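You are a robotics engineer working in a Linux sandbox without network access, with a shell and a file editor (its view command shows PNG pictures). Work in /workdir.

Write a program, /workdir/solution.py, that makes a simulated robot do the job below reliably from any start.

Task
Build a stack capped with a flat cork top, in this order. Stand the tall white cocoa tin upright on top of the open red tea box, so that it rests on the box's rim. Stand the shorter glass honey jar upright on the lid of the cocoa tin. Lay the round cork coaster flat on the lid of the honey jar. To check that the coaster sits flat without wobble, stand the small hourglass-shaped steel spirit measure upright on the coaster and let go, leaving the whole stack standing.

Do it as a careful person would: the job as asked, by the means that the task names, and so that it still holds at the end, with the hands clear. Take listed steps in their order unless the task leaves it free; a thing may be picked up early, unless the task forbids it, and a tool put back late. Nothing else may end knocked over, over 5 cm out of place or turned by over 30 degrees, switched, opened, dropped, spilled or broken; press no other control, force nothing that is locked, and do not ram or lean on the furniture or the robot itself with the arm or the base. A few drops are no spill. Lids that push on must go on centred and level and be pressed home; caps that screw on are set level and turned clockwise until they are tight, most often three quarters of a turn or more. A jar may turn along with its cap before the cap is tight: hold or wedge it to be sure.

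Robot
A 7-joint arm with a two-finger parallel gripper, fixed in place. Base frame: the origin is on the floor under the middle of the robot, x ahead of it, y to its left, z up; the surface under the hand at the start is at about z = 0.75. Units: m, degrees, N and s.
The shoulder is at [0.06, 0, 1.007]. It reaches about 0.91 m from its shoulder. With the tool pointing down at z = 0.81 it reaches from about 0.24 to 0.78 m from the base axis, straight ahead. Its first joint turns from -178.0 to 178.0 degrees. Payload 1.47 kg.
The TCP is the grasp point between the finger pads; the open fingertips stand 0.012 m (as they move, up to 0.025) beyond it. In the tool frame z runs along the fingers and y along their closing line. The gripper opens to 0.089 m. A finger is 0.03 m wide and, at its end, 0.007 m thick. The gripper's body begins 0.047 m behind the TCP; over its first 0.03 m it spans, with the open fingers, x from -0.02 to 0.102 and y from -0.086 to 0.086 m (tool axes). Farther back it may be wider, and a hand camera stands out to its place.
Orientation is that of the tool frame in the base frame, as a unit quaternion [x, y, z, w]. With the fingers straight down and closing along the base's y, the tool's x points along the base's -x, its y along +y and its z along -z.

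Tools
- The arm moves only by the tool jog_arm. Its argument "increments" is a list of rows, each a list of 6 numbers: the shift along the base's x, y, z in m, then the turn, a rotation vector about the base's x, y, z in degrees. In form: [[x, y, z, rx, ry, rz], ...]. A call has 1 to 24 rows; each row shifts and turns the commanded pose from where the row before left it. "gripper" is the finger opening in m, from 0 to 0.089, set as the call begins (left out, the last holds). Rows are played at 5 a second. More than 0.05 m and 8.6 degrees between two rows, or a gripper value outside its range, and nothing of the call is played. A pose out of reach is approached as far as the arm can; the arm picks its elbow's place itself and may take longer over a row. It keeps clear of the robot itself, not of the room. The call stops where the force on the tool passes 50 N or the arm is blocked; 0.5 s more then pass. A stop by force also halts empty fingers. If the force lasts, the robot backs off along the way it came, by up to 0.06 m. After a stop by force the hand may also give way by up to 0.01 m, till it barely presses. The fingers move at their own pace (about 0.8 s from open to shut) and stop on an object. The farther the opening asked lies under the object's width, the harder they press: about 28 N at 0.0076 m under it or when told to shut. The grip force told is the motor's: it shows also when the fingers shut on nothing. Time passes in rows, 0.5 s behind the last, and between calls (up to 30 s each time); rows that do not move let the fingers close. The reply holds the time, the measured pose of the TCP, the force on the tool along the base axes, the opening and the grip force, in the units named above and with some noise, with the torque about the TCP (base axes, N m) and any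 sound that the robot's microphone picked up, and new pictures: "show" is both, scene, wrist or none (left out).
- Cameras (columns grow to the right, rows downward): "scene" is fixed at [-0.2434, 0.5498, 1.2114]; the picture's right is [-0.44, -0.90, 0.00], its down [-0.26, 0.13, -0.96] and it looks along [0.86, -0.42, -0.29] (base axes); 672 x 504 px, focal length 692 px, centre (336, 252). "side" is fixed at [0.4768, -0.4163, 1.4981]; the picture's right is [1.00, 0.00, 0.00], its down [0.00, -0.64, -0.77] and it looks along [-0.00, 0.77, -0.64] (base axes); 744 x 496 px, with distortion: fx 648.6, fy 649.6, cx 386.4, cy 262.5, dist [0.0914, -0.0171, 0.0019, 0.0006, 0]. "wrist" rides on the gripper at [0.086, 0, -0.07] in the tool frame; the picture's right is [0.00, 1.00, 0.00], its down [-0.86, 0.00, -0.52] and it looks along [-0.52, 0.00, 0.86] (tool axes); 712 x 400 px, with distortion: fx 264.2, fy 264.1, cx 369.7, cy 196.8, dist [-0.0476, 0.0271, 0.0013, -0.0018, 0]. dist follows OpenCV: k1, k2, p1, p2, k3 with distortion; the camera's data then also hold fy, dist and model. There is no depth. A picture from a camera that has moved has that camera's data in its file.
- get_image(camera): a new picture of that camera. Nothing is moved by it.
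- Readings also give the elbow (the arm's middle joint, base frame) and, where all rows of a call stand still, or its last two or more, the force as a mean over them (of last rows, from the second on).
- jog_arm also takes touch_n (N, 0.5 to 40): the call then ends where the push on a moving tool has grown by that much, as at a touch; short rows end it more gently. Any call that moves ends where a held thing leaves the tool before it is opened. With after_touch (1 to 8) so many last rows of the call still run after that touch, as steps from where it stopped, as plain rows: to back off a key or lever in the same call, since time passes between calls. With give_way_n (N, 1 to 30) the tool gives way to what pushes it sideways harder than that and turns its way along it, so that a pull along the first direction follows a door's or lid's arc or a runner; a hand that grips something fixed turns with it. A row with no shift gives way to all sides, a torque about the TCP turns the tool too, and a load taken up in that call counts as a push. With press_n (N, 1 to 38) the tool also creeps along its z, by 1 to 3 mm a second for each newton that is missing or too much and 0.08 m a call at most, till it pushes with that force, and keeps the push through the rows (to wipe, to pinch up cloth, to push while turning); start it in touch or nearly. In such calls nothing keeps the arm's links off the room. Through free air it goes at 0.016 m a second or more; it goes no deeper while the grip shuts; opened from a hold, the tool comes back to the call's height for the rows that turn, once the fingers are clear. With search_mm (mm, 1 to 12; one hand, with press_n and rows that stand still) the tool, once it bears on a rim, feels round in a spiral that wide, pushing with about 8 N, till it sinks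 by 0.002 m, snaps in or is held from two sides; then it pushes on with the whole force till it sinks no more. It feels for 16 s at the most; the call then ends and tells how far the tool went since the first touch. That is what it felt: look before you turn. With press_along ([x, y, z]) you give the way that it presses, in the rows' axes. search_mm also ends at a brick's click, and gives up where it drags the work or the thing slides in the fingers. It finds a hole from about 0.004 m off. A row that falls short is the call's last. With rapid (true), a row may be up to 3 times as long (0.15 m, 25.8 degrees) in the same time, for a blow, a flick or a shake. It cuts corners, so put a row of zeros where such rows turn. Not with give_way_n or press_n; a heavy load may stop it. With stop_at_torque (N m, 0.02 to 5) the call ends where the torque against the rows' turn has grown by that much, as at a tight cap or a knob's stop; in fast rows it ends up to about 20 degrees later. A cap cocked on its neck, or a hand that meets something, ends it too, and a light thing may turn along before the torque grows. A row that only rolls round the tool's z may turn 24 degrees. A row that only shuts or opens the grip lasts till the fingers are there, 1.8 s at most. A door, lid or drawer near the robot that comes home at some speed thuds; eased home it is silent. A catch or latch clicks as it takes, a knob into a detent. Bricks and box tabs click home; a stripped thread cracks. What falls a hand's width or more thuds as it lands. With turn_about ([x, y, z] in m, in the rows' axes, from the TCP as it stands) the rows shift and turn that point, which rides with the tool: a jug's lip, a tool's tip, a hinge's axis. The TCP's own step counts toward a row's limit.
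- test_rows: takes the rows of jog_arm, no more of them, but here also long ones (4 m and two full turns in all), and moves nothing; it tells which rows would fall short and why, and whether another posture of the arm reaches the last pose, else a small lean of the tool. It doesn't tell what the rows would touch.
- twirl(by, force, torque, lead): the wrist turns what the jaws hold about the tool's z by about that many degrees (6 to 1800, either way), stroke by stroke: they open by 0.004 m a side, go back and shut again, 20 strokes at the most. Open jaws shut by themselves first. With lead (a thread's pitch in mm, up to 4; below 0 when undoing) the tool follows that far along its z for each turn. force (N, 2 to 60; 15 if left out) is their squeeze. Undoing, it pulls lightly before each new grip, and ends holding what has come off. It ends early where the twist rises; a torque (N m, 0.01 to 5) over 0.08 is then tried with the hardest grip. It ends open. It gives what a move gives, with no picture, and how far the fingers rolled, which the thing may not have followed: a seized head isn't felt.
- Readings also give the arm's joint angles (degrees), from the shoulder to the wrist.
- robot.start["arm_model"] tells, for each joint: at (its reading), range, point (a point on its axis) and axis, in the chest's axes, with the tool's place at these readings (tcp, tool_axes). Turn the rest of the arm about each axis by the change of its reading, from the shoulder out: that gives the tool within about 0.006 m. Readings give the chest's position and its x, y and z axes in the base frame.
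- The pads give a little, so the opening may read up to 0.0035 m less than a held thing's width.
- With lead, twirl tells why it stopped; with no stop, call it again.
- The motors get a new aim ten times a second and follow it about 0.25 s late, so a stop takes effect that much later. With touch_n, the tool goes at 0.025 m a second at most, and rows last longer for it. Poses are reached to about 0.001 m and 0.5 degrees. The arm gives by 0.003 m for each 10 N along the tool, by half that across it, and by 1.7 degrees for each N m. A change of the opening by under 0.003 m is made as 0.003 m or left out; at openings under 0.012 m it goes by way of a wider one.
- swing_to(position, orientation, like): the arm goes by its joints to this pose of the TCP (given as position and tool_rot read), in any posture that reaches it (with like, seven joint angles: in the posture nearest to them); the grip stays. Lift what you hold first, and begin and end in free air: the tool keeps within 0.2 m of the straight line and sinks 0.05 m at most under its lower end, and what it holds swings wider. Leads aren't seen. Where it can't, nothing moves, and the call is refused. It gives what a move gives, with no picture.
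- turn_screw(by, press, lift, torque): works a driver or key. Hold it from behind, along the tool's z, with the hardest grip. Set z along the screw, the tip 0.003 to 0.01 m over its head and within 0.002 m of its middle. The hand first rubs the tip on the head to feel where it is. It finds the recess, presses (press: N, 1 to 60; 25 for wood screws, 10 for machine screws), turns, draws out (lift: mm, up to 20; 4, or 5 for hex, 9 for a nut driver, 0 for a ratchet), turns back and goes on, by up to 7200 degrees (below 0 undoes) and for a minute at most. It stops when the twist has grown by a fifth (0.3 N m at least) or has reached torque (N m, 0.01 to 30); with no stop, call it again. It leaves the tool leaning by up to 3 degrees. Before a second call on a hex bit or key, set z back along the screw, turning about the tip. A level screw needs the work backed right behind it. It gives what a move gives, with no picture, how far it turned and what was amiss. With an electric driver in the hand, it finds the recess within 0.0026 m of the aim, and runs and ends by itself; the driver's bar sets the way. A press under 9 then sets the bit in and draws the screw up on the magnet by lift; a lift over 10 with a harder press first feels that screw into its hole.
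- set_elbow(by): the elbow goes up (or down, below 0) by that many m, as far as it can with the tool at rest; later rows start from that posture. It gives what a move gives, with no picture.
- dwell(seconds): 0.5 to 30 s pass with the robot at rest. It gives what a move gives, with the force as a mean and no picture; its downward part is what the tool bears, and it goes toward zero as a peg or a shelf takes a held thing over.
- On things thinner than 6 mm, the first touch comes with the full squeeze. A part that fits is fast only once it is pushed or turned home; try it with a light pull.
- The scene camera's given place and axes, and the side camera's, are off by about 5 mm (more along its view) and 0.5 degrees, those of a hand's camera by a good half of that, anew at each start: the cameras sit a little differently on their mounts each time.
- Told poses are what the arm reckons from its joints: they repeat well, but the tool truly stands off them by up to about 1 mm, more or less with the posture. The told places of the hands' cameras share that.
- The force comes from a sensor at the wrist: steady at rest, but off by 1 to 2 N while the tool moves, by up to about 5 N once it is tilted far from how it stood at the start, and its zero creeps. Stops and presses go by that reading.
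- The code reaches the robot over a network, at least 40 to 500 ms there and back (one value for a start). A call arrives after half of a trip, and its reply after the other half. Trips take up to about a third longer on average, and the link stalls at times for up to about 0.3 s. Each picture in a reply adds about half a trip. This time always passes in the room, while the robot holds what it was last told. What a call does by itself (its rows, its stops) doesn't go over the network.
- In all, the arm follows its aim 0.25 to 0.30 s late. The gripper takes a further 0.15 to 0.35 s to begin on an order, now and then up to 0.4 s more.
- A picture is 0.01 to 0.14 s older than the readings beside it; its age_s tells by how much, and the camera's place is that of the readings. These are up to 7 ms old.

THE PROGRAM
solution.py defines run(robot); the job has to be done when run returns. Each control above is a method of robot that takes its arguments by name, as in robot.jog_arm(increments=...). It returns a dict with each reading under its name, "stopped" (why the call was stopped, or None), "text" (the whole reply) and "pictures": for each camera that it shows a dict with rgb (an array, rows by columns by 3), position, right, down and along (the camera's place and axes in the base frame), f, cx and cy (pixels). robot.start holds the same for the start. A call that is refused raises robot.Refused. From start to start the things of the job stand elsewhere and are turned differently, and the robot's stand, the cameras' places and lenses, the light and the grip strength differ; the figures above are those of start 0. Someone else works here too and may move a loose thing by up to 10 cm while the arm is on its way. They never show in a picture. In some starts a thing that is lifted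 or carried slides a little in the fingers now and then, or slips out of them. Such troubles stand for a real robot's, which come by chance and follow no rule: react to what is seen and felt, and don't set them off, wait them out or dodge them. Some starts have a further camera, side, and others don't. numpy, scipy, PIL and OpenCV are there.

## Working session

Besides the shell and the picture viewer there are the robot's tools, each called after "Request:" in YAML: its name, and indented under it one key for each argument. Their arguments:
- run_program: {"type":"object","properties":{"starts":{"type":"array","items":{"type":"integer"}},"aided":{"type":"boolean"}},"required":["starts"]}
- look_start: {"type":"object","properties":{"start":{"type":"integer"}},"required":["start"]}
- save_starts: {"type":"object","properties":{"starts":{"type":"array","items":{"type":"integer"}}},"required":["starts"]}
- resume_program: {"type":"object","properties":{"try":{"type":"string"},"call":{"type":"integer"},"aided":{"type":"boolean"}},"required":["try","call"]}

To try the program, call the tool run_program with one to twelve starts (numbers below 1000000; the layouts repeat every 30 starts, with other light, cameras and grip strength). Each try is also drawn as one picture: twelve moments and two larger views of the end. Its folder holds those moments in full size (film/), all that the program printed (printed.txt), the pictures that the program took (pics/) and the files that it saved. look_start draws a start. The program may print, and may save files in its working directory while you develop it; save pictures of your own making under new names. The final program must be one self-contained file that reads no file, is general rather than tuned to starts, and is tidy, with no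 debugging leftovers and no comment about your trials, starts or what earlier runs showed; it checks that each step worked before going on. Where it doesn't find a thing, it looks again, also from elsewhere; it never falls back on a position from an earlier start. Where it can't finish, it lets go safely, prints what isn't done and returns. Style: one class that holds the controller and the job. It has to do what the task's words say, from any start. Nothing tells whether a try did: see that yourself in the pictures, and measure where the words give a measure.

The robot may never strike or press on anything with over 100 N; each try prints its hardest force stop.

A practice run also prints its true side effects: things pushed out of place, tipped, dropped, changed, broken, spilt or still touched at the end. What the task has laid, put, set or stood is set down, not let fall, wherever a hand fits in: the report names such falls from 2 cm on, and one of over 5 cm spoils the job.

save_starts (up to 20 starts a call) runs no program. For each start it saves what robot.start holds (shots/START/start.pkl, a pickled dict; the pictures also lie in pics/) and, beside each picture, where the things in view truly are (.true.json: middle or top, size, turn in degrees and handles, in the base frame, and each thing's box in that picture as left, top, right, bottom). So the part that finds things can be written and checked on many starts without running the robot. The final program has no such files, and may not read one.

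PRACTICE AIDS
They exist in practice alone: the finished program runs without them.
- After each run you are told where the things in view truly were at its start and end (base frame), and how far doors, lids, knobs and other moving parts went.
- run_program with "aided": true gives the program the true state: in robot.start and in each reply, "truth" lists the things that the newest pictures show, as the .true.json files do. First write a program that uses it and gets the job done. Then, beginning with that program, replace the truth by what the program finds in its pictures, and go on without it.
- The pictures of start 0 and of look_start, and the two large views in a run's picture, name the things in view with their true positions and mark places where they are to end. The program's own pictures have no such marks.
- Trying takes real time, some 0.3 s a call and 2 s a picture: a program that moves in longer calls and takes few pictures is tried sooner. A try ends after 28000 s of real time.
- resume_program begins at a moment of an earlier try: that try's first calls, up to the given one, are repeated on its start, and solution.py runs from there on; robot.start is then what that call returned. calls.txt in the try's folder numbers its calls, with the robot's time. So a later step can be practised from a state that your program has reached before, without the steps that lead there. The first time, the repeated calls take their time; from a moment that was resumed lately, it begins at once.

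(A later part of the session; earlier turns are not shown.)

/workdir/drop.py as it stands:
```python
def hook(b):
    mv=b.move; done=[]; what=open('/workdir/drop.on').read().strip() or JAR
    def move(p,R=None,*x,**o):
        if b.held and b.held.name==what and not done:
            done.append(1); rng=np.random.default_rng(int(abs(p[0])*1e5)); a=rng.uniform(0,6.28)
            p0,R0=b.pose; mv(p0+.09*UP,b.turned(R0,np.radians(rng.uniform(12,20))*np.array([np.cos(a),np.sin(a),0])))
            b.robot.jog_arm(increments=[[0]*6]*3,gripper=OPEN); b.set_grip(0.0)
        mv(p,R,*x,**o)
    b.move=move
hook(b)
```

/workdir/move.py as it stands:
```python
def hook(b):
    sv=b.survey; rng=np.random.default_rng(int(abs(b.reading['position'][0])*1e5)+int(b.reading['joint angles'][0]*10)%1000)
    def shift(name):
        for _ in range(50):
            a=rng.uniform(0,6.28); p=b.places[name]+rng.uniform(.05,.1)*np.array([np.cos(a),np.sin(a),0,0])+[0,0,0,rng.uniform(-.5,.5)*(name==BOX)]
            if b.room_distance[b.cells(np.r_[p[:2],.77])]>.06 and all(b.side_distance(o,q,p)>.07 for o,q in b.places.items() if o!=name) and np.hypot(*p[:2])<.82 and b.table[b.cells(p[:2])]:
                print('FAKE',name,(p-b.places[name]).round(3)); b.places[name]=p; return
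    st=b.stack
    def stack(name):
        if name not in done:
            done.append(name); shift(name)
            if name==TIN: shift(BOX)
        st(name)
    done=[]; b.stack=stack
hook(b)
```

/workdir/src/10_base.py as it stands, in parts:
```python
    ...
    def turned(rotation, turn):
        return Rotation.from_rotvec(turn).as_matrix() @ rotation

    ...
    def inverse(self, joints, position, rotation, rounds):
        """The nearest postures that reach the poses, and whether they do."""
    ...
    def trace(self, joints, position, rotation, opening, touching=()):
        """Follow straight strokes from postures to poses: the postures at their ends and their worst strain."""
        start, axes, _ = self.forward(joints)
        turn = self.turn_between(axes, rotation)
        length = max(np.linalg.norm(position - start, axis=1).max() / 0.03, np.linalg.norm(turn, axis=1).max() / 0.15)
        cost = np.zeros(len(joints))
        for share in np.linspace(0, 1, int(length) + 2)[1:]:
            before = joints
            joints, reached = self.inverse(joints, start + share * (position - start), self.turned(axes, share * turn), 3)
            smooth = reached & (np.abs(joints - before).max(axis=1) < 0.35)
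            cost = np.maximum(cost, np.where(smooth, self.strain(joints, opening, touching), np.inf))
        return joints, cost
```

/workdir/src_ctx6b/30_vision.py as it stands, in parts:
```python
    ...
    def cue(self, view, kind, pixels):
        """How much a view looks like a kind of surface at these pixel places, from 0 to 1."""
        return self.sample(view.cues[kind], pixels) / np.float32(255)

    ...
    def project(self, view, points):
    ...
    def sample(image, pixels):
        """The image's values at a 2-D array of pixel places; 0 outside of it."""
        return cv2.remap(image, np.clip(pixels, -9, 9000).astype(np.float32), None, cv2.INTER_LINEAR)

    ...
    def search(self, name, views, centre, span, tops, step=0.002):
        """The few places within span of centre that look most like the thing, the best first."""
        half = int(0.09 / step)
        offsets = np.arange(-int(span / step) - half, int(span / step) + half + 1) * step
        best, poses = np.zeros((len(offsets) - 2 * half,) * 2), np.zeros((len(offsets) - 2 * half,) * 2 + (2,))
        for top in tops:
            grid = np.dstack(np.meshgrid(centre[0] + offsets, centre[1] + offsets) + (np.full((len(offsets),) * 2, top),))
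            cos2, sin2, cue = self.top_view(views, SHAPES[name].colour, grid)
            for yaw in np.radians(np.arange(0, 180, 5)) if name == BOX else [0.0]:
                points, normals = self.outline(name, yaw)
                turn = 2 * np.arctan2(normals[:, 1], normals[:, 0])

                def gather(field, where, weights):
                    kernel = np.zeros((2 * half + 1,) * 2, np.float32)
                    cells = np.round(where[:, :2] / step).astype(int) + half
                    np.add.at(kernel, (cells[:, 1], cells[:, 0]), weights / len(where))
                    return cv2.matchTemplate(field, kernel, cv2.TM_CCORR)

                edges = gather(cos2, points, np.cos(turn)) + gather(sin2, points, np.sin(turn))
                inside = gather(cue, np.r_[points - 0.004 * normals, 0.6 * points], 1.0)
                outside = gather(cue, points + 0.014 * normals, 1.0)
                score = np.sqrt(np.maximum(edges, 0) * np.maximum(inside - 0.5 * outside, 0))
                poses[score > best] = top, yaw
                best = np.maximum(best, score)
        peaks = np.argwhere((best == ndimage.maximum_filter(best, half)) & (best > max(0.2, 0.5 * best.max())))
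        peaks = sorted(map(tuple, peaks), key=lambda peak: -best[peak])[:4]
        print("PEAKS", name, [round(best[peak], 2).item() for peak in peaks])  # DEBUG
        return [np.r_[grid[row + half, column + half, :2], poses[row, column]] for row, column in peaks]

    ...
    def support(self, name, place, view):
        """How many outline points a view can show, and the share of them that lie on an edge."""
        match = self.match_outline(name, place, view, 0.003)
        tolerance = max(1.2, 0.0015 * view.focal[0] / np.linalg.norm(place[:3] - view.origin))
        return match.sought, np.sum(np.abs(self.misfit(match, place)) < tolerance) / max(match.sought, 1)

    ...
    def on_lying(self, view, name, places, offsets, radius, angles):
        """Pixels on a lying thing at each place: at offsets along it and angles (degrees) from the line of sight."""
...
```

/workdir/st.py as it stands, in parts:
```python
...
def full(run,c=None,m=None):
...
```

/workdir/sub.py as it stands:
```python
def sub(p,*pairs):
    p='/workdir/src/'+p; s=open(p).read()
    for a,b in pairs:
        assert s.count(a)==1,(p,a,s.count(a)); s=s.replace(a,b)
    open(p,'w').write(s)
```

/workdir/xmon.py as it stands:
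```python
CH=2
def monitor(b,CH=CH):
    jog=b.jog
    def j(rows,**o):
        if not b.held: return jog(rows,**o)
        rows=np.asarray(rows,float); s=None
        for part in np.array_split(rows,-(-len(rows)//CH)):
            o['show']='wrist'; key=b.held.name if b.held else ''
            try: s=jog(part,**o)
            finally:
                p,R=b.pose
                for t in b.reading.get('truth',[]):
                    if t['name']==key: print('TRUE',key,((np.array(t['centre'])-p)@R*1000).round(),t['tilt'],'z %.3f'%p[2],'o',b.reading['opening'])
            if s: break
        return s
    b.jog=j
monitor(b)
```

```bash
cd /workdir && cat src/70_job.py; ls drop.on move.on
```

```text
    # ------------------------------------------------------------------ the job

    def approach(self, thing):
        """Bring the open fingers round a thing; gives the name that it was found under."""
        for _ in range(6):
            name = next((name for name in (thing, FALLEN.get(thing)) if name in self.places), None) or self.find(thing)
            # A lying thing is judged from above only: on its way in, the camera sees it end on.
            if name in LYING and self.look_down_on(self.places[name]) and not self.keeps_place(name, 0.005):
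                continue
            rotation, above = self.plan_pick(name)
            self.set_grip(self.open_width(name))
            if self.travel(above) and self.close_in(name, rotation):
                return name
        raise RuntimeError(f"the hand did not get to the {thing}")

    def close_in(self, name, rotation):
        """Go down to a thing, looking at it twice on the way; False if it is no longer where it was."""
        for _ in range(2):
            if name not in LYING and not self.keeps_place(name, 0.015):
                return False
            self.probe(self.approach_point(name, rotation) - self.standoff(name) * rotation[:, 2], rotation, 0.01)
        self.probe(self.approach_point(name, rotation), rotation, 0.005)
        return True

    def keeps_place(self, name, tolerance):
        """Look whether a thing is still where it was; its place is brought up to date, or forgotten."""
        moved = self.locate(name)
        print("MOVED" * bool(moved is None or moved > tolerance), name, moved)  # DEBUG
        if moved is None:
            self.miss(name)
        return moved is not None and moved < tolerance

    def pick(self, thing):
        """Grip a thing and lift it, upright, to its carrying height."""
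        name = self.approach(thing)
        self.set_grip(SHAPES[name].width if name == MEASURE else 0.0)
        top, axes = self.raise_edge() if name == COASTER else self.frame(name, self.places[name])
        if abs(self.reading["opening"] - SHAPES[name].width + 0.001) > 0.004:
            raise RuntimeError(f"the fingers did not close on the {name}")

        position, rotation = self.pose
        straight = name in (COASTER, MEASURE) or self.rate_lifts(name, self.joints[None])[0] < SWING_COST
        lifted = self.lifted_pose(name, position, rotation) if straight else (position + SHORT_LIFT * UP, rotation)
        self.held = SimpleNamespace(name=thing, opening=self.reading["opening"], axes=rotation.T @ axes,
                                    top=rotation.T @ (top - position) * [1, name == COASTER, 1],
                                    source={name: self.places.pop(name)}, origin=self.pose, lifted=lifted,
                                    swung_from=None)
        if name == COASTER:
            self.level_off()
        self.move(*lifted, stride=0.025)
        if name == MEASURE:
            self.check_hanging()
        elif not straight:
            self.swing_over_stack()

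    def level_off(self):
        """Bring the coaster level as soon as the hand has room for it, so that its weight can't draw it out."""
        position, (top, level) = self.pose[0], self.held.lifted
        stops = position + np.outer(np.linspace(0.025, top[2] - position[2], 15), UP)
        roomy = self.trace(np.tile(self.joints, (len(stops), 1)), stops, level, self.held.opening, [COASTER])[1] < 3
        if roomy.any():
            self.move(stops[roomy.argmax()], level, stride=0.025)

    def swing_over_stack(self):
        """Go by the joints to where the held thing is upright above the stack."""
        rotations = self.turned(self.held.axes.T, np.outer(np.radians(np.arange(0, 360, 20)), UP))
        self.held.swung_from = self.joints
        if not self.reach(self.hold_point(rotations) + 0.06 * UP, rotations):
            raise RuntimeError(f"the {self.held.name} cannot be brought over the stack")

    def raise_edge(self):
        """Raise the pinched edge of the coaster till it lies along the fingers; gives its top and axes."""
        rotation = self.pose[1]
        place, fingers, level = self.places[COASTER], rotation[:, 2], self.levelled(rotation)
        axes = rotation @ level.T
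        pivot = place[:3] - SHAPES[COASTER].height * UP + SHAPES[PEDESTAL].radius * level[:, 2]
        top = pivot + axes @ (place[:3] - pivot)
        self.move(top - SHAPES[COASTER].depth * axes[:, 2] - PINCH_REACH * fingers, stride=0.008)
        return top, axes

    def check_hanging(self):
        """See that the measure hangs on the fingers, and how."""
        top, axis, score = self.find_hanging(self.look())
        print("HANG", top, axis.round(2), round(score, 2))  # DEBUG
        if score < 0.55:
            raise RuntimeError(f"the {MEASURE} is not seen in the fingers")
        self.held.top, self.held.axes = top, np.c_[np.cross([0, 1, 0], axis), [0, 1, 0], axis]

    def hold_point(self, rotation):
        """Where the TCP is when the foot of the held thing stands on the middle of the stack."""
        foot = self.held.top - SHAPES[self.held.name].height * self.held.axes[:, 2]
        return self.places[self.stacked[-1]][:3] - rotation @ foot

    def carry(self, name):
        """Carry the held thing over the stack, wherever that is seen to be."""
        height, base = self.pose[0][2], self.stacked[-1]
        for _ in range(3):
            cost, rotations = self.rate_carries(name, self.joints[None])
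            if not np.isfinite(cost[0]):
                raise RuntimeError(f"the {name} cannot be brought over the {base}")
            self.move(np.r_[self.hold_point(rotations[0])[:2], height], rotations[0])
            if name not in self.held.source:  # held after a fall, it hides the stack, which has just been seen
                return
            moved = self.locate(base, slack=0.006)
            if moved is None:
                raise RuntimeError(f"the {base} is not where it was")
            if moved < 0.015:
                self.move(np.r_[self.hold_point(rotations[0])[:2], height], rotations[0])
                return
        raise RuntimeError(f"the {base} does not keep its place")

    def put(self, name):
        """Lower the held thing onto the stack and let go."""
        if name == MEASURE:
            self.check_hanging()
            position, rotation = self.pose
            lean = np.cross(rotation @ self.held.axes[:, 2], UP)
            if np.linalg.norm(lean) > 0.18:
                self.move(position, self.turned(rotation, 0.8 * lean))
                self.check_hanging()
        rotation = self.pose[1]
        goal = self.hold_point(rotation)
        self.move(goal + 0.035 * UP, rotation)
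        self.lower(goal)
        self.places[name] = self.destination(name)
        self.let_go()

    def lower(self, goal):
        """Lower the held thing till it stands. A touch above the goal counts once it repeats."""
        touched = np.inf
        for _ in range(5):
            if not self.feel(goal - 0.008 * UP, 0.0016):
                if self.held.name == MEASURE:  # it rises off the fingers as it lands, so nothing is felt
                    return
                raise RuntimeError(f"the {self.held.name} found nothing to stand on")
            height = self.pose[0][2]
            print("TOUCH", round(height - goal[2], 4), self.reading["wrist_force"])  # DEBUG
            if height < goal[2] + 0.003 or height > touched - 0.001:
                return
            touched = height
        raise RuntimeError(f"the {self.held.name} does not come to rest")

    def let_go(self):
        """Open the fingers and draw them back till the camera has the thing in view."""
        (name,), self.held = self.held.source, None
        self.set_grip(0.018 if name == COASTER else OPEN)
        position, rotation = self.pose
        self.move(position - (self.standoff(name) + 0.015) * rotation[:, 2], stride=0.02)
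        if rotation[2, 2] > -0.6:
            self.move(self.pose[0] + (0.07 if name == MEASURE else 0.12) * UP)

    def stack(self, name):
        """Put a thing on the stack and see that it stands there, well centred."""
        self.pick(name)
        self.carry(name)
        self.put(name)
        offset = self.locate(name, 0.05)
        if offset is None and self.look_down_on(self.places[name]):
            offset = self.locate(name, 0.05)
        if offset is None:
            self.miss(name)
            raise RuntimeError(f"the {name} is not seen on the stack")
        if offset > (0.02 if name == COASTER else 0.014):
            raise RuntimeError(f"the {name} stands off centre")
        self.stacked.append(name)

    def put_back(self):
        """Set the held thing down where it came from."""
        held = self.held
        if held.swung_from is not None and not self.travel(held.swung_from):
            raise RuntimeError(f"the {held.name} cannot be brought back")
        held.swung_from, (position, rotation) = None, held.origin
        if np.linalg.norm(self.pose[0][:2] - position[:2]) > 0.01:
            self.move(np.r_[self.pose[0][:2], max(self.pose[0][2], held.lifted[0][2])])
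            self.move(*held.lifted)
        self.move(np.r_[position[:2], min(self.pose[0][2], position[2] + 0.07)], rotation, stride=0.025)
        self.feel(position - (0 if held.name == MEASURE else 0.01) * UP, 0.003)
        self.places.update(held.source)
        self.let_go()

    def inspect_stack(self):
        """Look at the top of the stack; what is no longer there has to be found and stacked again."""
        self.set_grip(OPEN)
        while self.look_down_on(self.places[self.stacked[-1]]) and self.locate(self.stacked[-1]) is None:
            if len(self.stacked) == 1:
                self.miss(BOX)
                return
            self.miss(self.stacked.pop())

    def recover(self):
        """Empty the hand and get it into free air."""
        if self.held:
            self.put_back()
        elif self.clearance(self.joints[None], self.reading["opening"])[0] < 0.01:
            position, rotation = self.pose
            self.set_grip(OPEN if abs(rotation[2, 1]) < 0.5 else PINCH_OPENING)
            self.move(position - 0.08 * rotation[:, 2])

    def give_up(self):
        """Leave nothing in the hand: a thing that can't be put back is set down straight below."""
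        try:
            self.recover()
        except self.setbacks:
            if self.held and self.feel(np.r_[self.pose[0][:2], TABLE], 0.004):
                self.let_go()

    def build(self):
        """Do the job; after a setback, take stock and go on from there."""
        troubles = []
        while len(troubles) < 10 and all(troubles.count(trouble) < 4 for trouble in troubles):
            try:
                if troubles:
                    self.recover()
                if not self.obstacles:
                    self.survey()
                elif BOX in self.places:
                    self.inspect_stack()
                if BOX not in self.places:
                    self.find(BOX)
                for name in STACK[len(self.stacked):]:
                    self.stack(name)
                print("The stack stands.")
                return
            except self.setbacks as setback:
                print(f"Setback: {setback}.")
                troubles.append(str(setback))
        print("Not done: stacking the " + ", the ".join(STACK[len(self.stacked):]) + ".")
        with suppress(*self.setbacks):
            self.give_up()


def run(robot):
    StackBuilder(robot).build()ls: cannot access 'drop.on': No such file or directory
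ls: cannot access 'move.on': No such file or directory
```

Request:
resume_program:
  try: "040_start62"
  call: 217

```text
start 62: the program ran to its end; ended at 618 s after 105 calls; force stops 0; side effects: none; picture: runs/042_start62/film.png
truly, at the start (base frame, m): cocoa tin middle [0.475, 0.174, 0.813], turned 144.0 degrees; tea box middle [0.342, 0.204, 0.789], turned 30.0 degrees; honey jar middle [0.528, 0.279, 0.798], turned 96.0 degrees; lid middle [0.475, 0.174, 0.87], turned 144.0 degrees; coaster middle [0.481, 0.438, 0.815], turned -45.0 degrees; lid middle [0.528, 0.279, 0.842], turned 96.0 degrees; spirit measure middle [0.155, 0.482, 0.794], turned 14.0 degrees; paper straw middle [0.136, 0.745, 0.858], turned -39.0 degrees; paper straw middle [0.081, 0.76, 0.858], turned -170.0 degrees; paper straw middle [0.142, 0.756, 0.858], turned -5.0 degrees
truly, at the end (base frame, m): cocoa tin middle [0.341, 0.205, 0.891], turned 143.0 degrees; tea box middle [0.342, 0.204, 0.789], turned 30.0 degrees; honey jar middle [0.341, 0.207, 1.005], turned 114.0 degrees; lid middle [0.341, 0.205, 0.948], turned 143.0 degrees; coaster middle [0.452, 0.452, 0.753], turned -48.0 degrees; lid middle [0.341, 0.207, 1.049], turned 114.0 degrees; spirit measure middle [0.155, 0.482, 0.794], turned 14.0 degrees; opened yoghurt bottle middle [0.435, 0.647, 0.799], turned 125.0 degrees; dial middle [0.511, 0.398, 0.798], turned to 0.0 degrees (shut 0.0, open 355.0); kitchen timer middle [0.511, 0.398, 0.767], turned -30.0 degrees; crumpled foil lid middle [0.508, 0.625, 0.753], turned 7.0 degrees; mug middle [0.265, 0.612, 0.797], turned 155.0 degrees; round glass middle [0.339, 0.735, 0.796], turned -45.0 degrees; foil lid of the white yoghurt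 bottle middle [0.685, 0.629, 0.846]; white yoghurt bottle middle [0.684, 0.626, 0.799], turned 155.0 degrees; tall glass middle [0.205, 0.7, 0.825], turned -45.0 degrees
truly, parts that move: dial turns from 0 (shut) to 355 (open) degrees: 0 at the start, 0 to 0 on the way, 0 at the end; syrup pump slides from 0 (shut) to 13 (open) mm: -0 at the start, -0 to -0 on the way, -0 at the end
Setback: the fingers did not close on the fallen coaster. Setback: the arm fell short of its aim. MOVED fallen coaster 0.020549119184167384 Setback: the fingers did not close on the fallen coaster. Setback: the arm fell short of its aim. MOVED fallen coaster 0.019829253949937193 Setback: the fingers did not close on the fallen coaster. Setback: the arm fell short of its aim. MOVED fallen coaster 0.020791554009748726 Setback: the fingers did not close on the fallen coaster. Not done: stacking the coaster, the spirit measure.
```

```bash
cd /workdir && ls runs | tail -5 && head -60 runs/042_start62/dbg.txt | cut -c1-220; diff -r src src_ctx6b
```

```text
040_start79
040_start80
040_start83
041_start62
042_start62
  #218 jog_a 4 {'gripper': 0.089} t 411.2 [0.454, 0.523, 0.9563] [44 23  9 96 -1 42 -7] F [0.4, -0.8, -0.2] T [0.12, 0.05, 0.01] o 0.0887  
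TRAVEL 0 0.0 0.101 [ 36. -32.   1. 104.  -2.  88.   7.]
  #219 swing 0 {} t 413.6 [0.4383, 0.3764, 1.1396] [ 40  -4   6 100  -2  65   0] F [0.8, -0.4, -0.4] T [0.06, 0.1, 0.02] o 0.0887  
  #220 swing 0 {} t 415.8 [0.3424, 0.2058, 1.2543] [ 36 -32   1 104  -2  88   7] F [0.8, -0.2, -0.1] T [0.05, 0.09, 0.0] o 0.0887  
  #221 jog_a 1 {'show': 'wrist'} t 417.5 [0.3425, 0.2056, 1.2554] [ 36 -32   1 104  -2  88   7] F [0.4, -0.5, -0.5] T [0.08, 0.02, 0.01] o 0.0887  
SPOT honey jar [ 1.1  1.  -0.  -0. ] 64 1.0 
NOTE honey jar [0.3414 0.2071 1.0559 0.5194] t 417.5
  #222 jog_a 4 {'gripper': 0.089} t 419.2 [0.3424, 0.2057, 1.2554] [ 36 -32   1 104  -2  88   7] F [0.4, -0.4, -0.5] T [0.06, 0.02, 0.0] o 0.0887  
TRAVEL 0 0.0 0.07 [ 36. -43.   0. 126.   0.  75.   0.]
  #223 swing 0 {} t 420.6 [0.3272, 0.1944, 1.1751] [ 38 -43  -1 126  -1  75   1] F [0.6, -0.3, -0.2] T [0.06, 0.06, 0.01] o 0.0887  
  #224 jog_a 1 {'show': 'wrist'} t 421.5 [0.3272, 0.1944, 1.1755] [ 38 -43  -1 126  -1  75   1] F [0.4, -0.5, -0.2] T [0.08, 0.04, 0.02] o 0.0887  
TRAVEL 0 0.0 0.07 [ 36. -22.  -0. 114.   0.  62.   0.]
  #225 swing 0 {} t 423.4 [0.432, 0.2716, 1.1759] [ 37 -22  -1 114  -1  62   1] F [0.6, -0.6, -0.4] T [0.11, 0.04, 0.03] o 0.0887  
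  #226 jog_a 1 {'show': 'wrist'} t 424.3 [0.4317, 0.2713, 1.176] [ 37 -22  -1 114  -1  62   1] F [0.6, -0.5, -0.5] T [0.09, 0.04, 0.03] o 0.0887  
TRAVEL 0 0.0 0.106 [36.  3. -0. 94. -0. 48.  0.]
  #227 swing 0 {} t 426.1 [0.5614, 0.3654, 1.1756] [37  3  0 93  0 49  0] F [0.8, -0.3, -1.3] T [0.1, 0.0, 0.03] o 0.0887  
  #228 jog_a 1 {'show': 'wrist'} t 427.1 [0.5612, 0.365, 1.176] [37  3  0 94  0 49  0] F [0.7, 0.1, -1.1] T [0.05, -0.01, 0.01] o 0.0887  
TRAVEL 0 0.0 0.081 [  6. -22.  -0. 114.   0.  62.   0.]
  #229 swing 0 {} t 429.8 [0.518, 0.0496, 1.1763] [  6 -22   0 114   0  62   0] F [1.1, 0.2, -0.9] T [-0.01, 0.06, -0.04] o 0.0887  
  #230 jog_a 1 {'show': 'wrist'} t 431.4 [0.5173, 0.0487, 1.1765] [  6 -22   0 114   0  62   0] F [1.3, 0.3, -0.7] T [-0.04, 0.12, -0.05] o 0.0887  
TRAVEL 0 0.0 0.053 [  6. -43.   0. 126.   0.  75.   0.]
  #231 swing 0 {} t 433.4 [0.3879, 0.0351, 1.1758] [  6 -44   0 126   0  75   0] F [0.8, 0.0, -0.7] T [0.01, 0.07, -0.03] o 0.0887  
  #232 jog_a 1 {'show': 'wrist'} t 434.3 [0.3881, 0.0352, 1.1759] [  6 -43   0 126   0  75   0] F [0.8, -0.1, -0.6] T [0.02, 0.07, -0.02] o 0.0887  
TRAVEL 0 0.0 0.052 [ 6.  3. -0. 94. -0. 48.  0.]
  #233 swing 0 {} t 436.7 [0.6765, 0.0657, 1.1761] [ 6  3  0 94  0 49  0] F [1.3, 0.3, -1.2] T [-0.03, 0.04, -0.03] o 0.0887  
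  #234 jog_a 1 {'show': 'wrist'} t 437.6 [0.6765, 0.0657, 1.1761] [ 6  3  0 94  0 49  0] F [1.4, 0.3, -1.2] T [-0.02, 0.06, -0.04] o 0.0887  
TRAVEL 0 0.0 0.07 [ 66. -43.   0. 126.   0.  75.   0.]
  #235 swing 0 {} t 439.6 [0.4426, 0.2795, 1.1998] [ 35 -20   1 110   0  62   0] F [0.9, 0.0, -0.8] T [0.03, 0.05, 0.01] o 0.0887  
  #236 swing 0 {} t 441.2 [0.1932, 0.3015, 1.176] [ 64 -44   1 126   1  75  -1] F [0.7, -0.9, 0.3] T [0.11, 0.09, 0.03] o 0.0887  
  #237 jog_a 1 {'show': 'wrist'} t 442.1 [0.1939, 0.3017, 1.176] [ 64 -44   1 126   1  75  -1] F [0.6, -0.8, 0.4] T [0.1, 0.08, 0.03] o 0.0887  
TRAVEL 0 0.0 0.07 [ 66. -22.   0. 114.   0.  62.  -0.]
  #238 swing 0 {} t 444.7 [0.2466, 0.4204, 1.1765] [ 65 -22   1 114   0  62   0] F [0.2, -0.5, -0.3] T [0.09, 0.0, 0.01] o 0.0887  
  #239 jog_a 1 {'show': 'wrist'} t 445.6 [0.2466, 0.4204, 1.1766] [ 65 -22   1 114   0  62   0] F [0.0, -0.7, -0.3] T [0.11, -0.02, -0.01] o 0.0887  
TRAVEL 0 0.0 0.091 [66.  3. -0. 94. -0. 48.  0.]
  #240 swing 0 {} t 447.4 [0.3117, 0.5667, 1.1763] [64  3  3 93 -1 49  0] F [0.5, -0.5, -0.1] T [0.1, 0.04, 0.04] o 0.0887  
  #241 jog_a 1 {'show': 'wrist'} t 448.3 [0.3115, 0.5663, 1.1763] [64  3  3 94 -1 49  0] F [0.2, -0.1, -0.2] T [0.04, 0.0, 0.0] o 0.0887  
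TRAVEL 0 0.0 0.073 [ 96. -22.  -0. 114.   0.  62.   0.]
  #242 swing 0 {} t 451.1 [0.0123, 0.4578, 1.1759] [ 96 -22   0 114   0  62   0] F [-0.1, -1.2, 0.0] T [0.17, -0.02, -0.05] o 0.0887  
  #243 jog_a 1 {'show': 'wrist'} t 452.8 [0.0112, 0.457, 1.176] [ 96 -22   0 114   0  62   0] F [-0.2, -1.2, 0.1] T [0.16, -0.05, -0.05] o 0.0887  
TRAVEL 0 0.0 0.056 [ 96. -43.   0. 126.   0.  75.   0.]
  #244 swing 0 {} t 454.5 [0.0249, 0.3269, 1.1763] [ 94 -44   1 126   1  75  -1] F [-0.2, -1.1, 0.3] T [0.14, -0.03, -0.05] o 0.0887  
  #245 jog_a 1 {'show': 'wrist'} t 455.4 [0.0248, 0.3274, 1.1761] [ 94 -43   1 126   1  75  -1] F [-0.2, -0.9, 0.2] T [0.12, -0.04, -0.05] o 0.0887  
TRAVEL 60 0.49 0.036 [48.  4. 50. 94. -5. 49.  3.]
  #246 swing 0 {} t 457.5 [0.1402, 0.4704, 1.2383] [ 65 -23  12 109   4  59   2] F [0.0, -1.1, -0.3] T [0.15, -0.02, -0.01] o 0.0887  
  #247 swing 0 {} t 459.2 [-0.0055, 0.6167, 1.176] [49  5 50 93 -6 49  4] F [0.0, -1.1, 0.4] T [0.1, -0.02, -0.04] o 0.0887  
  #248 jog_a 1 {'show': 'wrist'} t 460.1 [-0.0055, 0.6168, 1.176] [49  4 49 94 -6 49  3] F [-0.3, -1.2, 0.1] T [0.15, -0.04, -0.06] o 0.0887  
PEAKS coaster [0.5, 0.49, 0.31, 0.3]
TRAVEL 0 0.0 0.042 [40. 20. 15. 96. -4. 45. -4.]
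  #249 swing 0 {} t 465.6 [0.4428, 0.5199, 0.9851] [39 20 16 96 -4 45 -4] F [-0.1, -0.5, 0.2] T [0.05, -0.04, -0.02] o 0.0887  
  #250 jog_a 1 {'show': 'wrist'} t 466.5 [0.4415, 0.52, 0.9864] [40 20 16 96 -4 45 -4] F [0.4, -0.9, -0.1] T [0.13, 0.04, 0.02] o 0.0887  
SPOT coaster [ 9.6  4.3 -0.  -0. ] 64 0.31 
PEAKS coaster [0.69]
SPOT coaster [17.9  3.3 -0.   0. ] 64 0.3 searched
TRAVEL 0 0.0 0.033 [ 18.  48. -16.  68. -39.  31.  69.]
  #251 swing 0 {} t 470.0 [0.86, 0.0505, 0.9597] [ 18  48 -15  68 -39  31  69] F [2.4, 0.3, -1.9] T [-0.14, 0.03, -0.19] o 0.0887  
  #252 jog_a 1 {'show': 'wrist'} t 471.6 [0.8605, 0.0492, 0.9596] [ 17  48 -15  68 -39  31  69] F [2.5, 0.4, -2.4] T [-0.18, -0.01, -0.2] o 0.0887  
SPOT coaster [0. 0. 0. 0.] 64 0.06 
PEAKS coaster [0.45]
SPOT coaster [17.4  3.1 -0.  -0. ] 64 0.16 searched
TRAVEL 0 0.0 0.033 [ 29.  22. -10.  97. -28. 101. 142.]
diff -r src/00_head.py src_ctx6b/00_head.py
19,21c19,21
< # A fallen thing goes by another name. The yaw of a lying one points from its foot to its lid.
< FALLEN = {TIN: "fallen cocoa tin", JAR: "fallen honey jar", COASTER: "fallen coaster"}
< LYING, FLAT = [FALLEN[TIN], FALLEN[JAR]], FALLEN[COASTER]
---
> # On its side, a tin or a jar goes by another name; its yaw then points from foot to lid.
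> FALLEN = {TIN: "fallen cocoa tin", JAR: "fallen honey jar"}
> LYING = list(FALLEN.values())
36d35
<     FLAT: Shape(0.0495, 0.005, 0.050, 0.006, 0.084, -0.009, "cork", 0.65),
41d39
< CHORD_REACH = 0.042  # the same for one flat on the table: wider than the hand, it is taken across a chord
diff -r src/10_base.py src_ctx6b/10_base.py
157,158c157
<         floor = TABLE - (0.05 if FLAT in touching else 0.015)
<         gaps = np.minimum(self.room_distance[self.cells(points)], points[..., 2] - floor)
---
>         gaps = np.minimum(self.room_distance[self.cells(points)], points[..., 2] - TABLE + 0.015)
163d161
<         touching = [*touching, PEDESTAL] if COASTER in touching else touching
diff -r src/20_plan.py src_ctx6b/20_plan.py
8,9d7
<         if name == FLAT:
<             return place[:3] - shape.depth * UP + CHORD_REACH * rotation[..., 0]
69c67
<         if name not in STACK:
---
>         if name in LYING:
92,93d89
<         elif name == FLAT:
<             choices = np.arange(0, 360, 15), [0], [0]
diff -r src/60_look.py src_ctx6b/60_look.py
27c27
<             tops = TABLE + shape.height + (np.arange(0.03, 0.12, 0.01) if name == COASTER else np.zeros(1))
---
>             tops = TABLE + shape.height + (np.arange(0, 0.12, 0.01) if name == COASTER else np.zeros(1))
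84,85d83
<         if name == COASTER and place[2] < TABLE + 0.2:
<             self.places[PEDESTAL] = place
diff -r src/70_job.py src_ctx6b/70_job.py
103c103
<             if name not in self.held.source:  # held after a fall, it hides the stack, which has just been seen
---
>             if name not in self.held.source:  # held by its side, it hides the stack, which has just been inspected
126a127,128
>         if name == COASTER:
>             self.places.setdefault(PEDESTAL, self.held.source[COASTER])
146c148
<         (name,), self.held = self.held.source, None
---
>         name, self.held = self.held.name, None
```

```bash
cd /workdir && grep -n -A32 "^PLAN" runs/042_start62/dbg.txt | head -60 | cut -c1-220
```

```text
73:PLAN fallen coaster cost 7.63 1.63 0 0 0 [ 75.  70. -46.  55.  46.  70. -24.]
74-  #258 jog_a 4 {'gripper': 0.089} t 481.3 [0.4075, 0.5473, 0.9492] [ 70  42   0  66 -35  81 107] F [1.5, 0.4, -1.2] T [-0.11, 0.08, -0.11] o 0.0887  
75-TRAVEL 0 0.06 0.046 [ 73.  62. -49.  47.  42.  84. -21.]
76-  #259 swing 0 {} t 483.5 [0.4491, 0.5184, 0.891] [ 70  52 -23  56   2  83  44] F [0.2, 0.1, 0.0] T [-0.02, 0.01, -0.03] o 0.0887  
77-  #260 swing 0 {} t 485.7 [0.4739, 0.558, 0.89] [ 72  61 -46  47  39  83 -20] F [-0.2, -0.7, 0.0] T [0.1, -0.03, -0.03] o 0.0887  
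78-  #261 jog_a 1 {'show': 'wrist'} t 486.6 [0.4741, 0.5578, 0.8901] [ 72  61 -45  47  39  84 -20] F [-0.1, -0.3, 0.0] T [0.04, -0.02, -0.03] o 0.0887  
79-SPOT fallen coaster [-1.   0.6 -0.  -0. ] 64 1.0 
80-NOTE fallen coaster [ 0.4524  0.5224  0.756  -0.    ] t 486.6
81- fallen coaster 0.0011704698898763227
82-  #262 jog_a 9 {'touch_n': 4} t 489.8 [0.4736, 0.5594, 0.8393] [ 73  63 -44  52  39  77 -21] F [-0.1, -0.6, 0.4] T [0.09, -0.02, -0.03] o 0.0887  
83-  #263 jog_a 1 {'show': 'wrist'} t 490.7 [0.4738, 0.5597, 0.8398] [ 73  63 -44  52  39  77 -21] F [0.0, -0.6, 0.4] T [0.09, -0.01, -0.03] o 0.0887  
84-SPOT fallen coaster [-0.   0.4 -0.  -0. ] 64 1.0 
85-NOTE fallen coaster [ 0.4524  0.5228  0.7559 -0.    ] t 490.7
86- fallen coaster 0.00040680935423133985
87-  #264 jog_a 2 {'touch_n': 4} t 492.1 [0.4731, 0.5588, 0.8404] [ 74  62 -44  54  39  76 -22] F [0.0, -0.6, 0.5] T [0.09, -0.02, -0.03] o 0.0887  
88-  #265 jog_a 24 {'touch_n': 4} t 497.7 [0.4735, 0.5585, 0.7649] [ 73  68 -41  56  40  69 -22] F [0.0, -0.3, 0.2] T [0.05, 0.0, -0.01] o 0.0887  
89-  #266 jog_a 4 {'gripper': 0.0} t 500.6 [0.4743, 0.5609, 0.7746] [ 73  67 -41  54  40  70 -22] F [-1.4, -1.8, 12.2] T [-0.06, 0.05, -0.02] o 0.0  
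90-Setback: the fingers did not close on the fallen coaster.
91-  #267 jog_a 4 {'gripper': 0.089} t 503.5 [0.4748, 0.5608, 0.7747] [ 72  67 -40  54  40  70 -22] F [-0.1, -0.3, 0.2] T [0.04, -0.03, -0.02] o 0.0887  
92-  #268 jog_a 5 {} t 505.4 [0.4735, 0.5582, 0.8447] [ 72  61 -41  53  36  76 -20] F [0.1, -0.3, 0.4] T [0.04, 0.02, -0.02] o 0.0887  
93-Setback: the arm fell short of its aim.
94-  #269 jog_a 4 {'gripper': 0.089} t 506.9 [0.4735, 0.5583, 0.8447] [ 72  61 -41  53  36  76 -20] F [0.1, -0.3, 0.4] T [0.05, 0.01, -0.02] o 0.0887  
95-TRAVEL 0 0.0 0.043 [ 68. -34. -21. 102.  -8.  90. -13.]
96-  #270 swing 0 {} t 508.9 [0.4429, 0.416, 1.1292] [ 71  14 -32  77  15  83 -17] F [-0.1, -0.9, 0.5] T [0.12, -0.02, -0.03] o 0.0887  
97-  #271 swing 0 {} t 510.7 [0.3426, 0.2069, 1.2557] [ 64 -33 -19 102  -6  90 -15] F [0.2, -0.7, 0.0] T [0.1, 0.02, 0.01] o 0.0887  
98-  #272 jog_a 1 {'show': 'wrist'} t 511.6 [0.3429, 0.2073, 1.2559] [ 64 -33 -19 102  -6  90 -15] F [0.4, -0.4, -0.1] T [0.05, 0.05, 0.01] o 0.0887  
99-SPOT honey jar [-0.6  0.1 -0.  -0. ] 64 0.97 
100-NOTE honey jar [0.3408 0.2072 1.0559 0.5194] t 511.6
101:PLAN fallen coaster cost 7.37 1.37 0 0 0 [ 65.  63. -22.  57.  22.  64. -16.]
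102-  #273 jog_a 4 {'gripper': 0.089} t 513.5 [0.3429, 0.2073, 1.2559] [ 64 -33 -19 102  -6  90 -15] F [0.4, -0.4, -0.2] T [0.07, 0.04, 0.01] o 0.0887  
103-TRAVEL 0 0.0 0.05 [ 64.  56. -24.  48.  20.  79. -14.]
104-  #274 swing 0 {} t 515.5 [0.4414, 0.4113, 1.1557] [ 64  12 -22  75   7  85 -15] F [0.3, -0.5, 0.4] T [0.06, 0.02, -0.01] o 0.0887  
105-  #275 swing 0 {} t 517.3 [0.4735, 0.559, 0.8907] [ 63  55 -20  49  17  78 -13] F [-0.3, -1.0, 1.2] T [0.1, -0.05, -0.02] o 0.0887  
106-  #276 jog_a 1 {'show': 'wrist'} t 518.2 [0.4732, 0.5594, 0.8902] [ 62  56 -20  48  17  79 -13] F [-0.3, -0.7, 0.9] T [0.1, -0.05, -0.02] o 0.0887  
107-SPOT fallen coaster [0. 0. 0. 0.] 64 0.06 
108-PEAKS fallen coaster [0.85]
109-SPOT fallen coaster [-10.3 -17.8  -0.    0. ] 64 0.97 searched
110-NOTE fallen coaster [ 0.4421  0.505   0.7559 -0.    ] t 518.2
111-MOVED fallen coaster 0.020549119184167384
112:PLAN fallen coaster cost 7.38 1.38 0 0 0 [54. 55. -1. 68.  0. 57. -7.]
113-  #277 jog_a 4 {'gripper': 0.089} t 520.0 [0.4732, 0.5594, 0.8903] [ 62  56 -20  48  17  79 -13] F [-0.3, -0.7, 0.8] T [0.11, -0.05, -0.02] o 0.0887  
114-TRAVEL 0 0.0 0.05 [54. 47. -1. 61.  0. 72. -7.]
115-  #278 swing 0 {} t 521.4 [0.463, 0.5415, 0.8903] [53 47  0 61  0 72 -6] F [-0.1, -0.2, 0.5] T [0.02, -0.03, -0.02] o 0.0887  
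116-  #279 jog_a 1 {'show': 'wrist'} t 522.3 [0.4631, 0.5415, 0.8901] [53 47  0 61  0 72 -6] F [-0.2, -0.2, 0.5] T [0.03, -0.04, -0.02] o 0.0887  
117-SPOT fallen coaster [-0.2  0.5 -0.  -0. ] 64 0.97 
118-NOTE fallen coaster [ 0.4419  0.5055  0.7559 -0.    ] t 522.3
119- fallen coaster 0.0005082549987723412
120-  #280 jog_a 9 {'touch_n': 4} t 525.5 [0.463, 0.542, 0.8399] [53 49  0 65  0 66 -6] F [0.1, -0.1, 0.7] T [0.02, 0.0, -0.03] o 0.0887  
121-  #281 jog_a 1 {'show': 'wrist'} t 526.5 [0.463, 0.542, 0.84] [53 49  0 65  0 66 -6] F [0.1, -0.3, 0.6] T [0.04, 0.0, -0.01] o 0.0887  
122-SPOT fallen coaster [ 0.  -0.1 -0.  -0. ] 64 0.94 
123-NOTE fallen coaster [ 0.442   0.5053  0.7559 -0.    ] t 526.5
124- fallen coaster 0.00012194812752690853
125-  #282 jog_a 2 {'touch_n': 4} t 527.7 [0.463, 0.5416, 0.8395] [53 49  1 66  0 65 -7] F [0.0, -0.7, 0.8] T [0.1, -0.02, -0.02] o 0.0887  
126-  #283 jog_a 24 {'touch_n': 4} t 533.3 [0.4634, 0.5412, 0.7644] [53 54  0 69 -1 56 -6] F [0.1, -0.6, 0.5] T [0.08, -0.01, -0.02] o 0.0887  
127-  #284 jog_a 4 {'gripper': 0.0} t 539.6 [0.4627, 0.5456, 0.7745] [53 54  1 67 -1 58 -6] F [-2.5, 0.5, 11.3] T [-0.02, 0.15, -0.06] o 0.0  
128-Setback: the fingers did not close on the fallen coaster.
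129-  #285 jog_a 4 {'gripper': 0.089} t 542.5 [0.4627, 0.5457, 0.7741] [53 55  1 67 -1 58 -6] F [0.0, -0.4, 0.6] T [0.06, -0.01, -0.02] o 0.0887  
130-  #286 jog_a 5 {} t 544.2 [0.4628, 0.5411, 0.8457] [53 48  1 66 -1 66 -6] F [0.0, -0.7, 0.5] T [0.09, 0.0, -0.01] o 0.0887  
131-Setback: the arm fell short of its aim.
132-  #287 jog_a 4 {'gripper': 0.089} t 545.8 [0.4629, 0.541, 0.8451] [53 48  1 66 -1 66 -6] F [0.4, -0.3, 0.6] T [0.04, 0.04, -0.03] o 0.0887  
```

```bash
cd /workdir && cp -r src src_ctx7_chord && cp src_ctx6b/*.py src/ && python3 dev.py final && awk 'length>120{print FILENAME":"FNR": "length": "$0}' src/*.py | grep -v DEBUG; wc -l solution.py; python3 -m pyflakes solution.py 2>&1 | head; python3 -m pycodestyle --max-line-length=120 solution.py 2>&1 | head -30; grep -n "^$" -c solution.py; cat sub.py
```

```text
src/10_base.py:196: 122:             joints, reached = self.inverse(joints, start + share * (position - start), self.turned(axes, share * turn), 3)
src/20_plan.py:66: 122:         """For postures that grip the thing: the cost of lifting it and carrying it onto the stack in straight strokes."""
src/30_vision.py:111: 121:         return [np.c_[z.real, z.imag, np.zeros(len(z))] for z in (points * np.exp(1j * yaw), normals * np.exp(1j * yaw))]
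src/30_vision.py:123: 121:             xx, yy, xy = (cv2.GaussianBlur((a * b).mean(axis=2), (0, 0), 0.8) for a, b in ((gx, gx), (gy, gy), (gx, gy)))
src/30_vision.py:136: 122:             grid = np.dstack(np.meshgrid(centre[0] + offsets, centre[1] + offsets) + (np.full((len(offsets),) * 2, top),))
src/30_vision.py:195: 122:         """Fit things' places to the edges in the views; calibrating also fits the camera's mount to them and the hand."""
src/30_vision.py:281: 123:         edges += [(*rim, np.arange(-84, 85, 14)) for rim in ((half, lid), (half - shape.skirt, lid), (0.002 - half, body))]
src/30_vision.py:290: 124:                 total[part] += weight * share * self.cue(view, kind, self.on_lying(view, name, places, *patch)).mean(axis=1)
src/60_look.py:49: 122:             shares = sorted(share for sought, share in (self.support(name, place, view) for view in views) if sought > 30)
src/60_look.py:75: 121:         azimuth, pitch, height = (part.ravel() for part in np.meshgrid(np.arange(0, 360, 30), [20, 35, 50], [0.22, 0.3]))
src/60_look.py:132: 122:         visible = self.sample(view.usable, self.project(view, points - (positions - view.position)[:, None])).mean(axis=1)
1225 solution.py
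python3.13: No module named pyflakes
python3.13: No module named pycodestyle
141
def sub(p,*pairs):
    p='/workdir/src/'+p; s=open(p).read()
    for a,b in pairs:
        assert s.count(a)==1,(p,a,s.count(a)); s=s.replace(a,b)
    open(p,'w').write(s)
```

```bash
cd /workdir && cat > e9.py <<'EOF'
from sub import sub
sub('10_base.py',
("""            before = joints
            joints, reached = self.inverse(joints, start + share * (position - start), self.turned(axes, share * turn), 3)
""","""            before, waypoint = joints, start + share * (position - start)
            joints, reached = self.inverse(joints, waypoint, self.turned(axes, share * turn), 3)
"""))
sub('20_plan.py',
('"""For postures that grip the thing: the cost of lifting it and carrying it onto the stack in straight strokes."""',
 '"""For postures that grip the thing: the cost of bringing it onto the stack in straight strokes."""'))
sub('30_vision.py',
("""        return [np.c_[z.real, z.imag, np.zeros(len(z))] for z in (points * np.exp(1j * yaw), normals * np.exp(1j * yaw))]
""","""        return [np.c_[z.real, z.imag, np.zeros(len(z))] for z in np.array([points, normals]) * np.exp(1j * yaw)]
"""),
("""            xx, yy, xy = (cv2.GaussianBlur((a * b).mean(axis=2), (0, 0), 0.8) for a, b in ((gx, gx), (gy, gy), (gx, gy)))
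""","""            xx, yy, xy = (cv2.GaussianBlur(part.mean(axis=2), (0, 0), 0.8) for part in (gx * gx, gy * gy, gx * gy))
"""),
("""        best, poses = np.zeros((len(offsets) - 2 * half,) * 2), np.zeros((len(offsets) - 2 * half,) * 2 + (2,))
        for top in tops:
            grid = np.dstack(np.meshgrid(centre[0] + offsets, centre[1] + offsets) + (np.full((len(offsets),) * 2, top),))
""","""        x, y = np.meshgrid(centre[0] + offsets, centre[1] + offsets)
        best = np.zeros_like(x[half:-half, half:-half])
        poses = np.zeros(best.shape + (2,))
        for top in tops:
            grid = np.dstack([x, y, np.full_like(x, top)])
"""),
('''"""Fit things' places to the edges in the views; calibrating also fits the camera's mount to them and the hand."""''',
 '''"""Fit things' places to the edges in the views; calibrating fits the hand camera's mount along with them."""'''),
("""        edges += [(*rim, np.arange(-84, 85, 14)) for rim in ((half, lid), (half - shape.skirt, lid), (0.002 - half, body))]
""","""        rims = [(half, lid), (half - shape.skirt, lid), (0.002 - half, body)]
        edges += [(*rim, np.arange(-84, 85, 14)) for rim in rims]
"""),
("""                total[part] += weight * share * self.cue(view, kind, self.on_lying(view, name, places, *patch)).mean(axis=1)
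""","""                pixels = self.on_lying(view, name, places, *patch)
                total[part] += weight * share * self.cue(view, kind, pixels).mean(axis=1)
"""))
sub('60_look.py',
("""            shares = sorted(share for sought, share in (self.support(name, place, view) for view in views) if sought > 30)
""","""            supports = [self.support(name, place, view) for view in views]
            shares = sorted(share for sought, share in supports if sought > 30)
"""),
("""        azimuth, pitch, height = (part.ravel() for part in np.meshgrid(np.arange(0, 360, 30), [20, 35, 50], [0.22, 0.3]))
""","""        choices = np.arange(0, 360, 30), [20, 35, 50], [0.22, 0.3]
        azimuth, pitch, height = (choice.ravel() for choice in np.meshgrid(*choices))
"""),
("""        visible = self.sample(view.usable, self.project(view, points - (positions - view.position)[:, None])).mean(axis=1)
""","""        pixels = self.project(view, points - (positions - view.position)[:, None])
        visible = self.sample(view.usable, pixels).mean(axis=1)
"""))
EOF
python3 e9.py && tail -c 200 src/20_plan.py | cat -A | tail -4; python3 dev.py final && awk 'length>120' solution.py; grep -n -B2 -A0 "# -----" solution.py | cat -A | cut -c1-100 | head -50; python3 - <<'EOF'
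import ast,re
s=open('/workdir/solution.py').read()
t=ast.parse(s)
names=[n.name for n in ast.walk(t) if isinstance(n,ast.FunctionDef)]
for n in names:
    if len(re.findall(r'\b'+n+r'\b',s))<2: print('unused',n)
for n in t.body:
    if isinstance(n,ast.Assign):
        for x in ast.walk(n.targets[0]):
            if isinstance(x,ast.Name) and len(re.findall(r'\b'+x.id+r'\b',s))<2: print('unused const',x.id)
print(re.findall(r'\n\n\n+    ',s))
EOF
```

```text
    def standoff(name):$
        """How far before the end of its approach the hand takes its last look."""$
        return 0.04 if name == COASTER else 0.075$
$
94-        self.barred = []$
95-$
96:    # ------------------------------------------------------------------ geometry$
--$
165-        return np.r_[ring + 0.002 * UP, ring - (shape.height + 0.002) * UP] @ self.held.axes.T +
166-$
167:    # ------------------------------------------------------------------ the arm's model$
--$
268-        return joints, cost$
269-$
270:    # ------------------------------------------------------------------ planning$
--$
402-        return 0.04 if name == COASTER else 0.075$
403-$
404:    # ------------------------------------------------------------------ pictures$
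--$
499-        return cv2.remap(image, np.clip(pixels, -9, 9000).astype(np.float32), None, cv2.INTER_LI
500-$
501:    # ------------------------------------------------------------------ finding things$
--$
707-        return guesses[0], scores.max()$
708-$
709:    # ------------------------------------------------------------------ the room$
--$
755-        self.room_distance = ndimage.distance_transform_edt(~solid) * CELL$
756-$
757:    # ------------------------------------------------------------------ moving$
--$
860-        return False$
861-$
862:    # ------------------------------------------------------------------ looking$
--$
999-        return np.isfinite(cost.min())$
1000-$
1001:    # ------------------------------------------------------------------ the job$
unused __init__
[]
```

```bash
cd /workdir && python3 dev.py && ls drop.on move.on 2>&1
```

```text
ls: cannot access 'drop.on': No such file or directory
ls: cannot access 'move.on': No such file or directory
```

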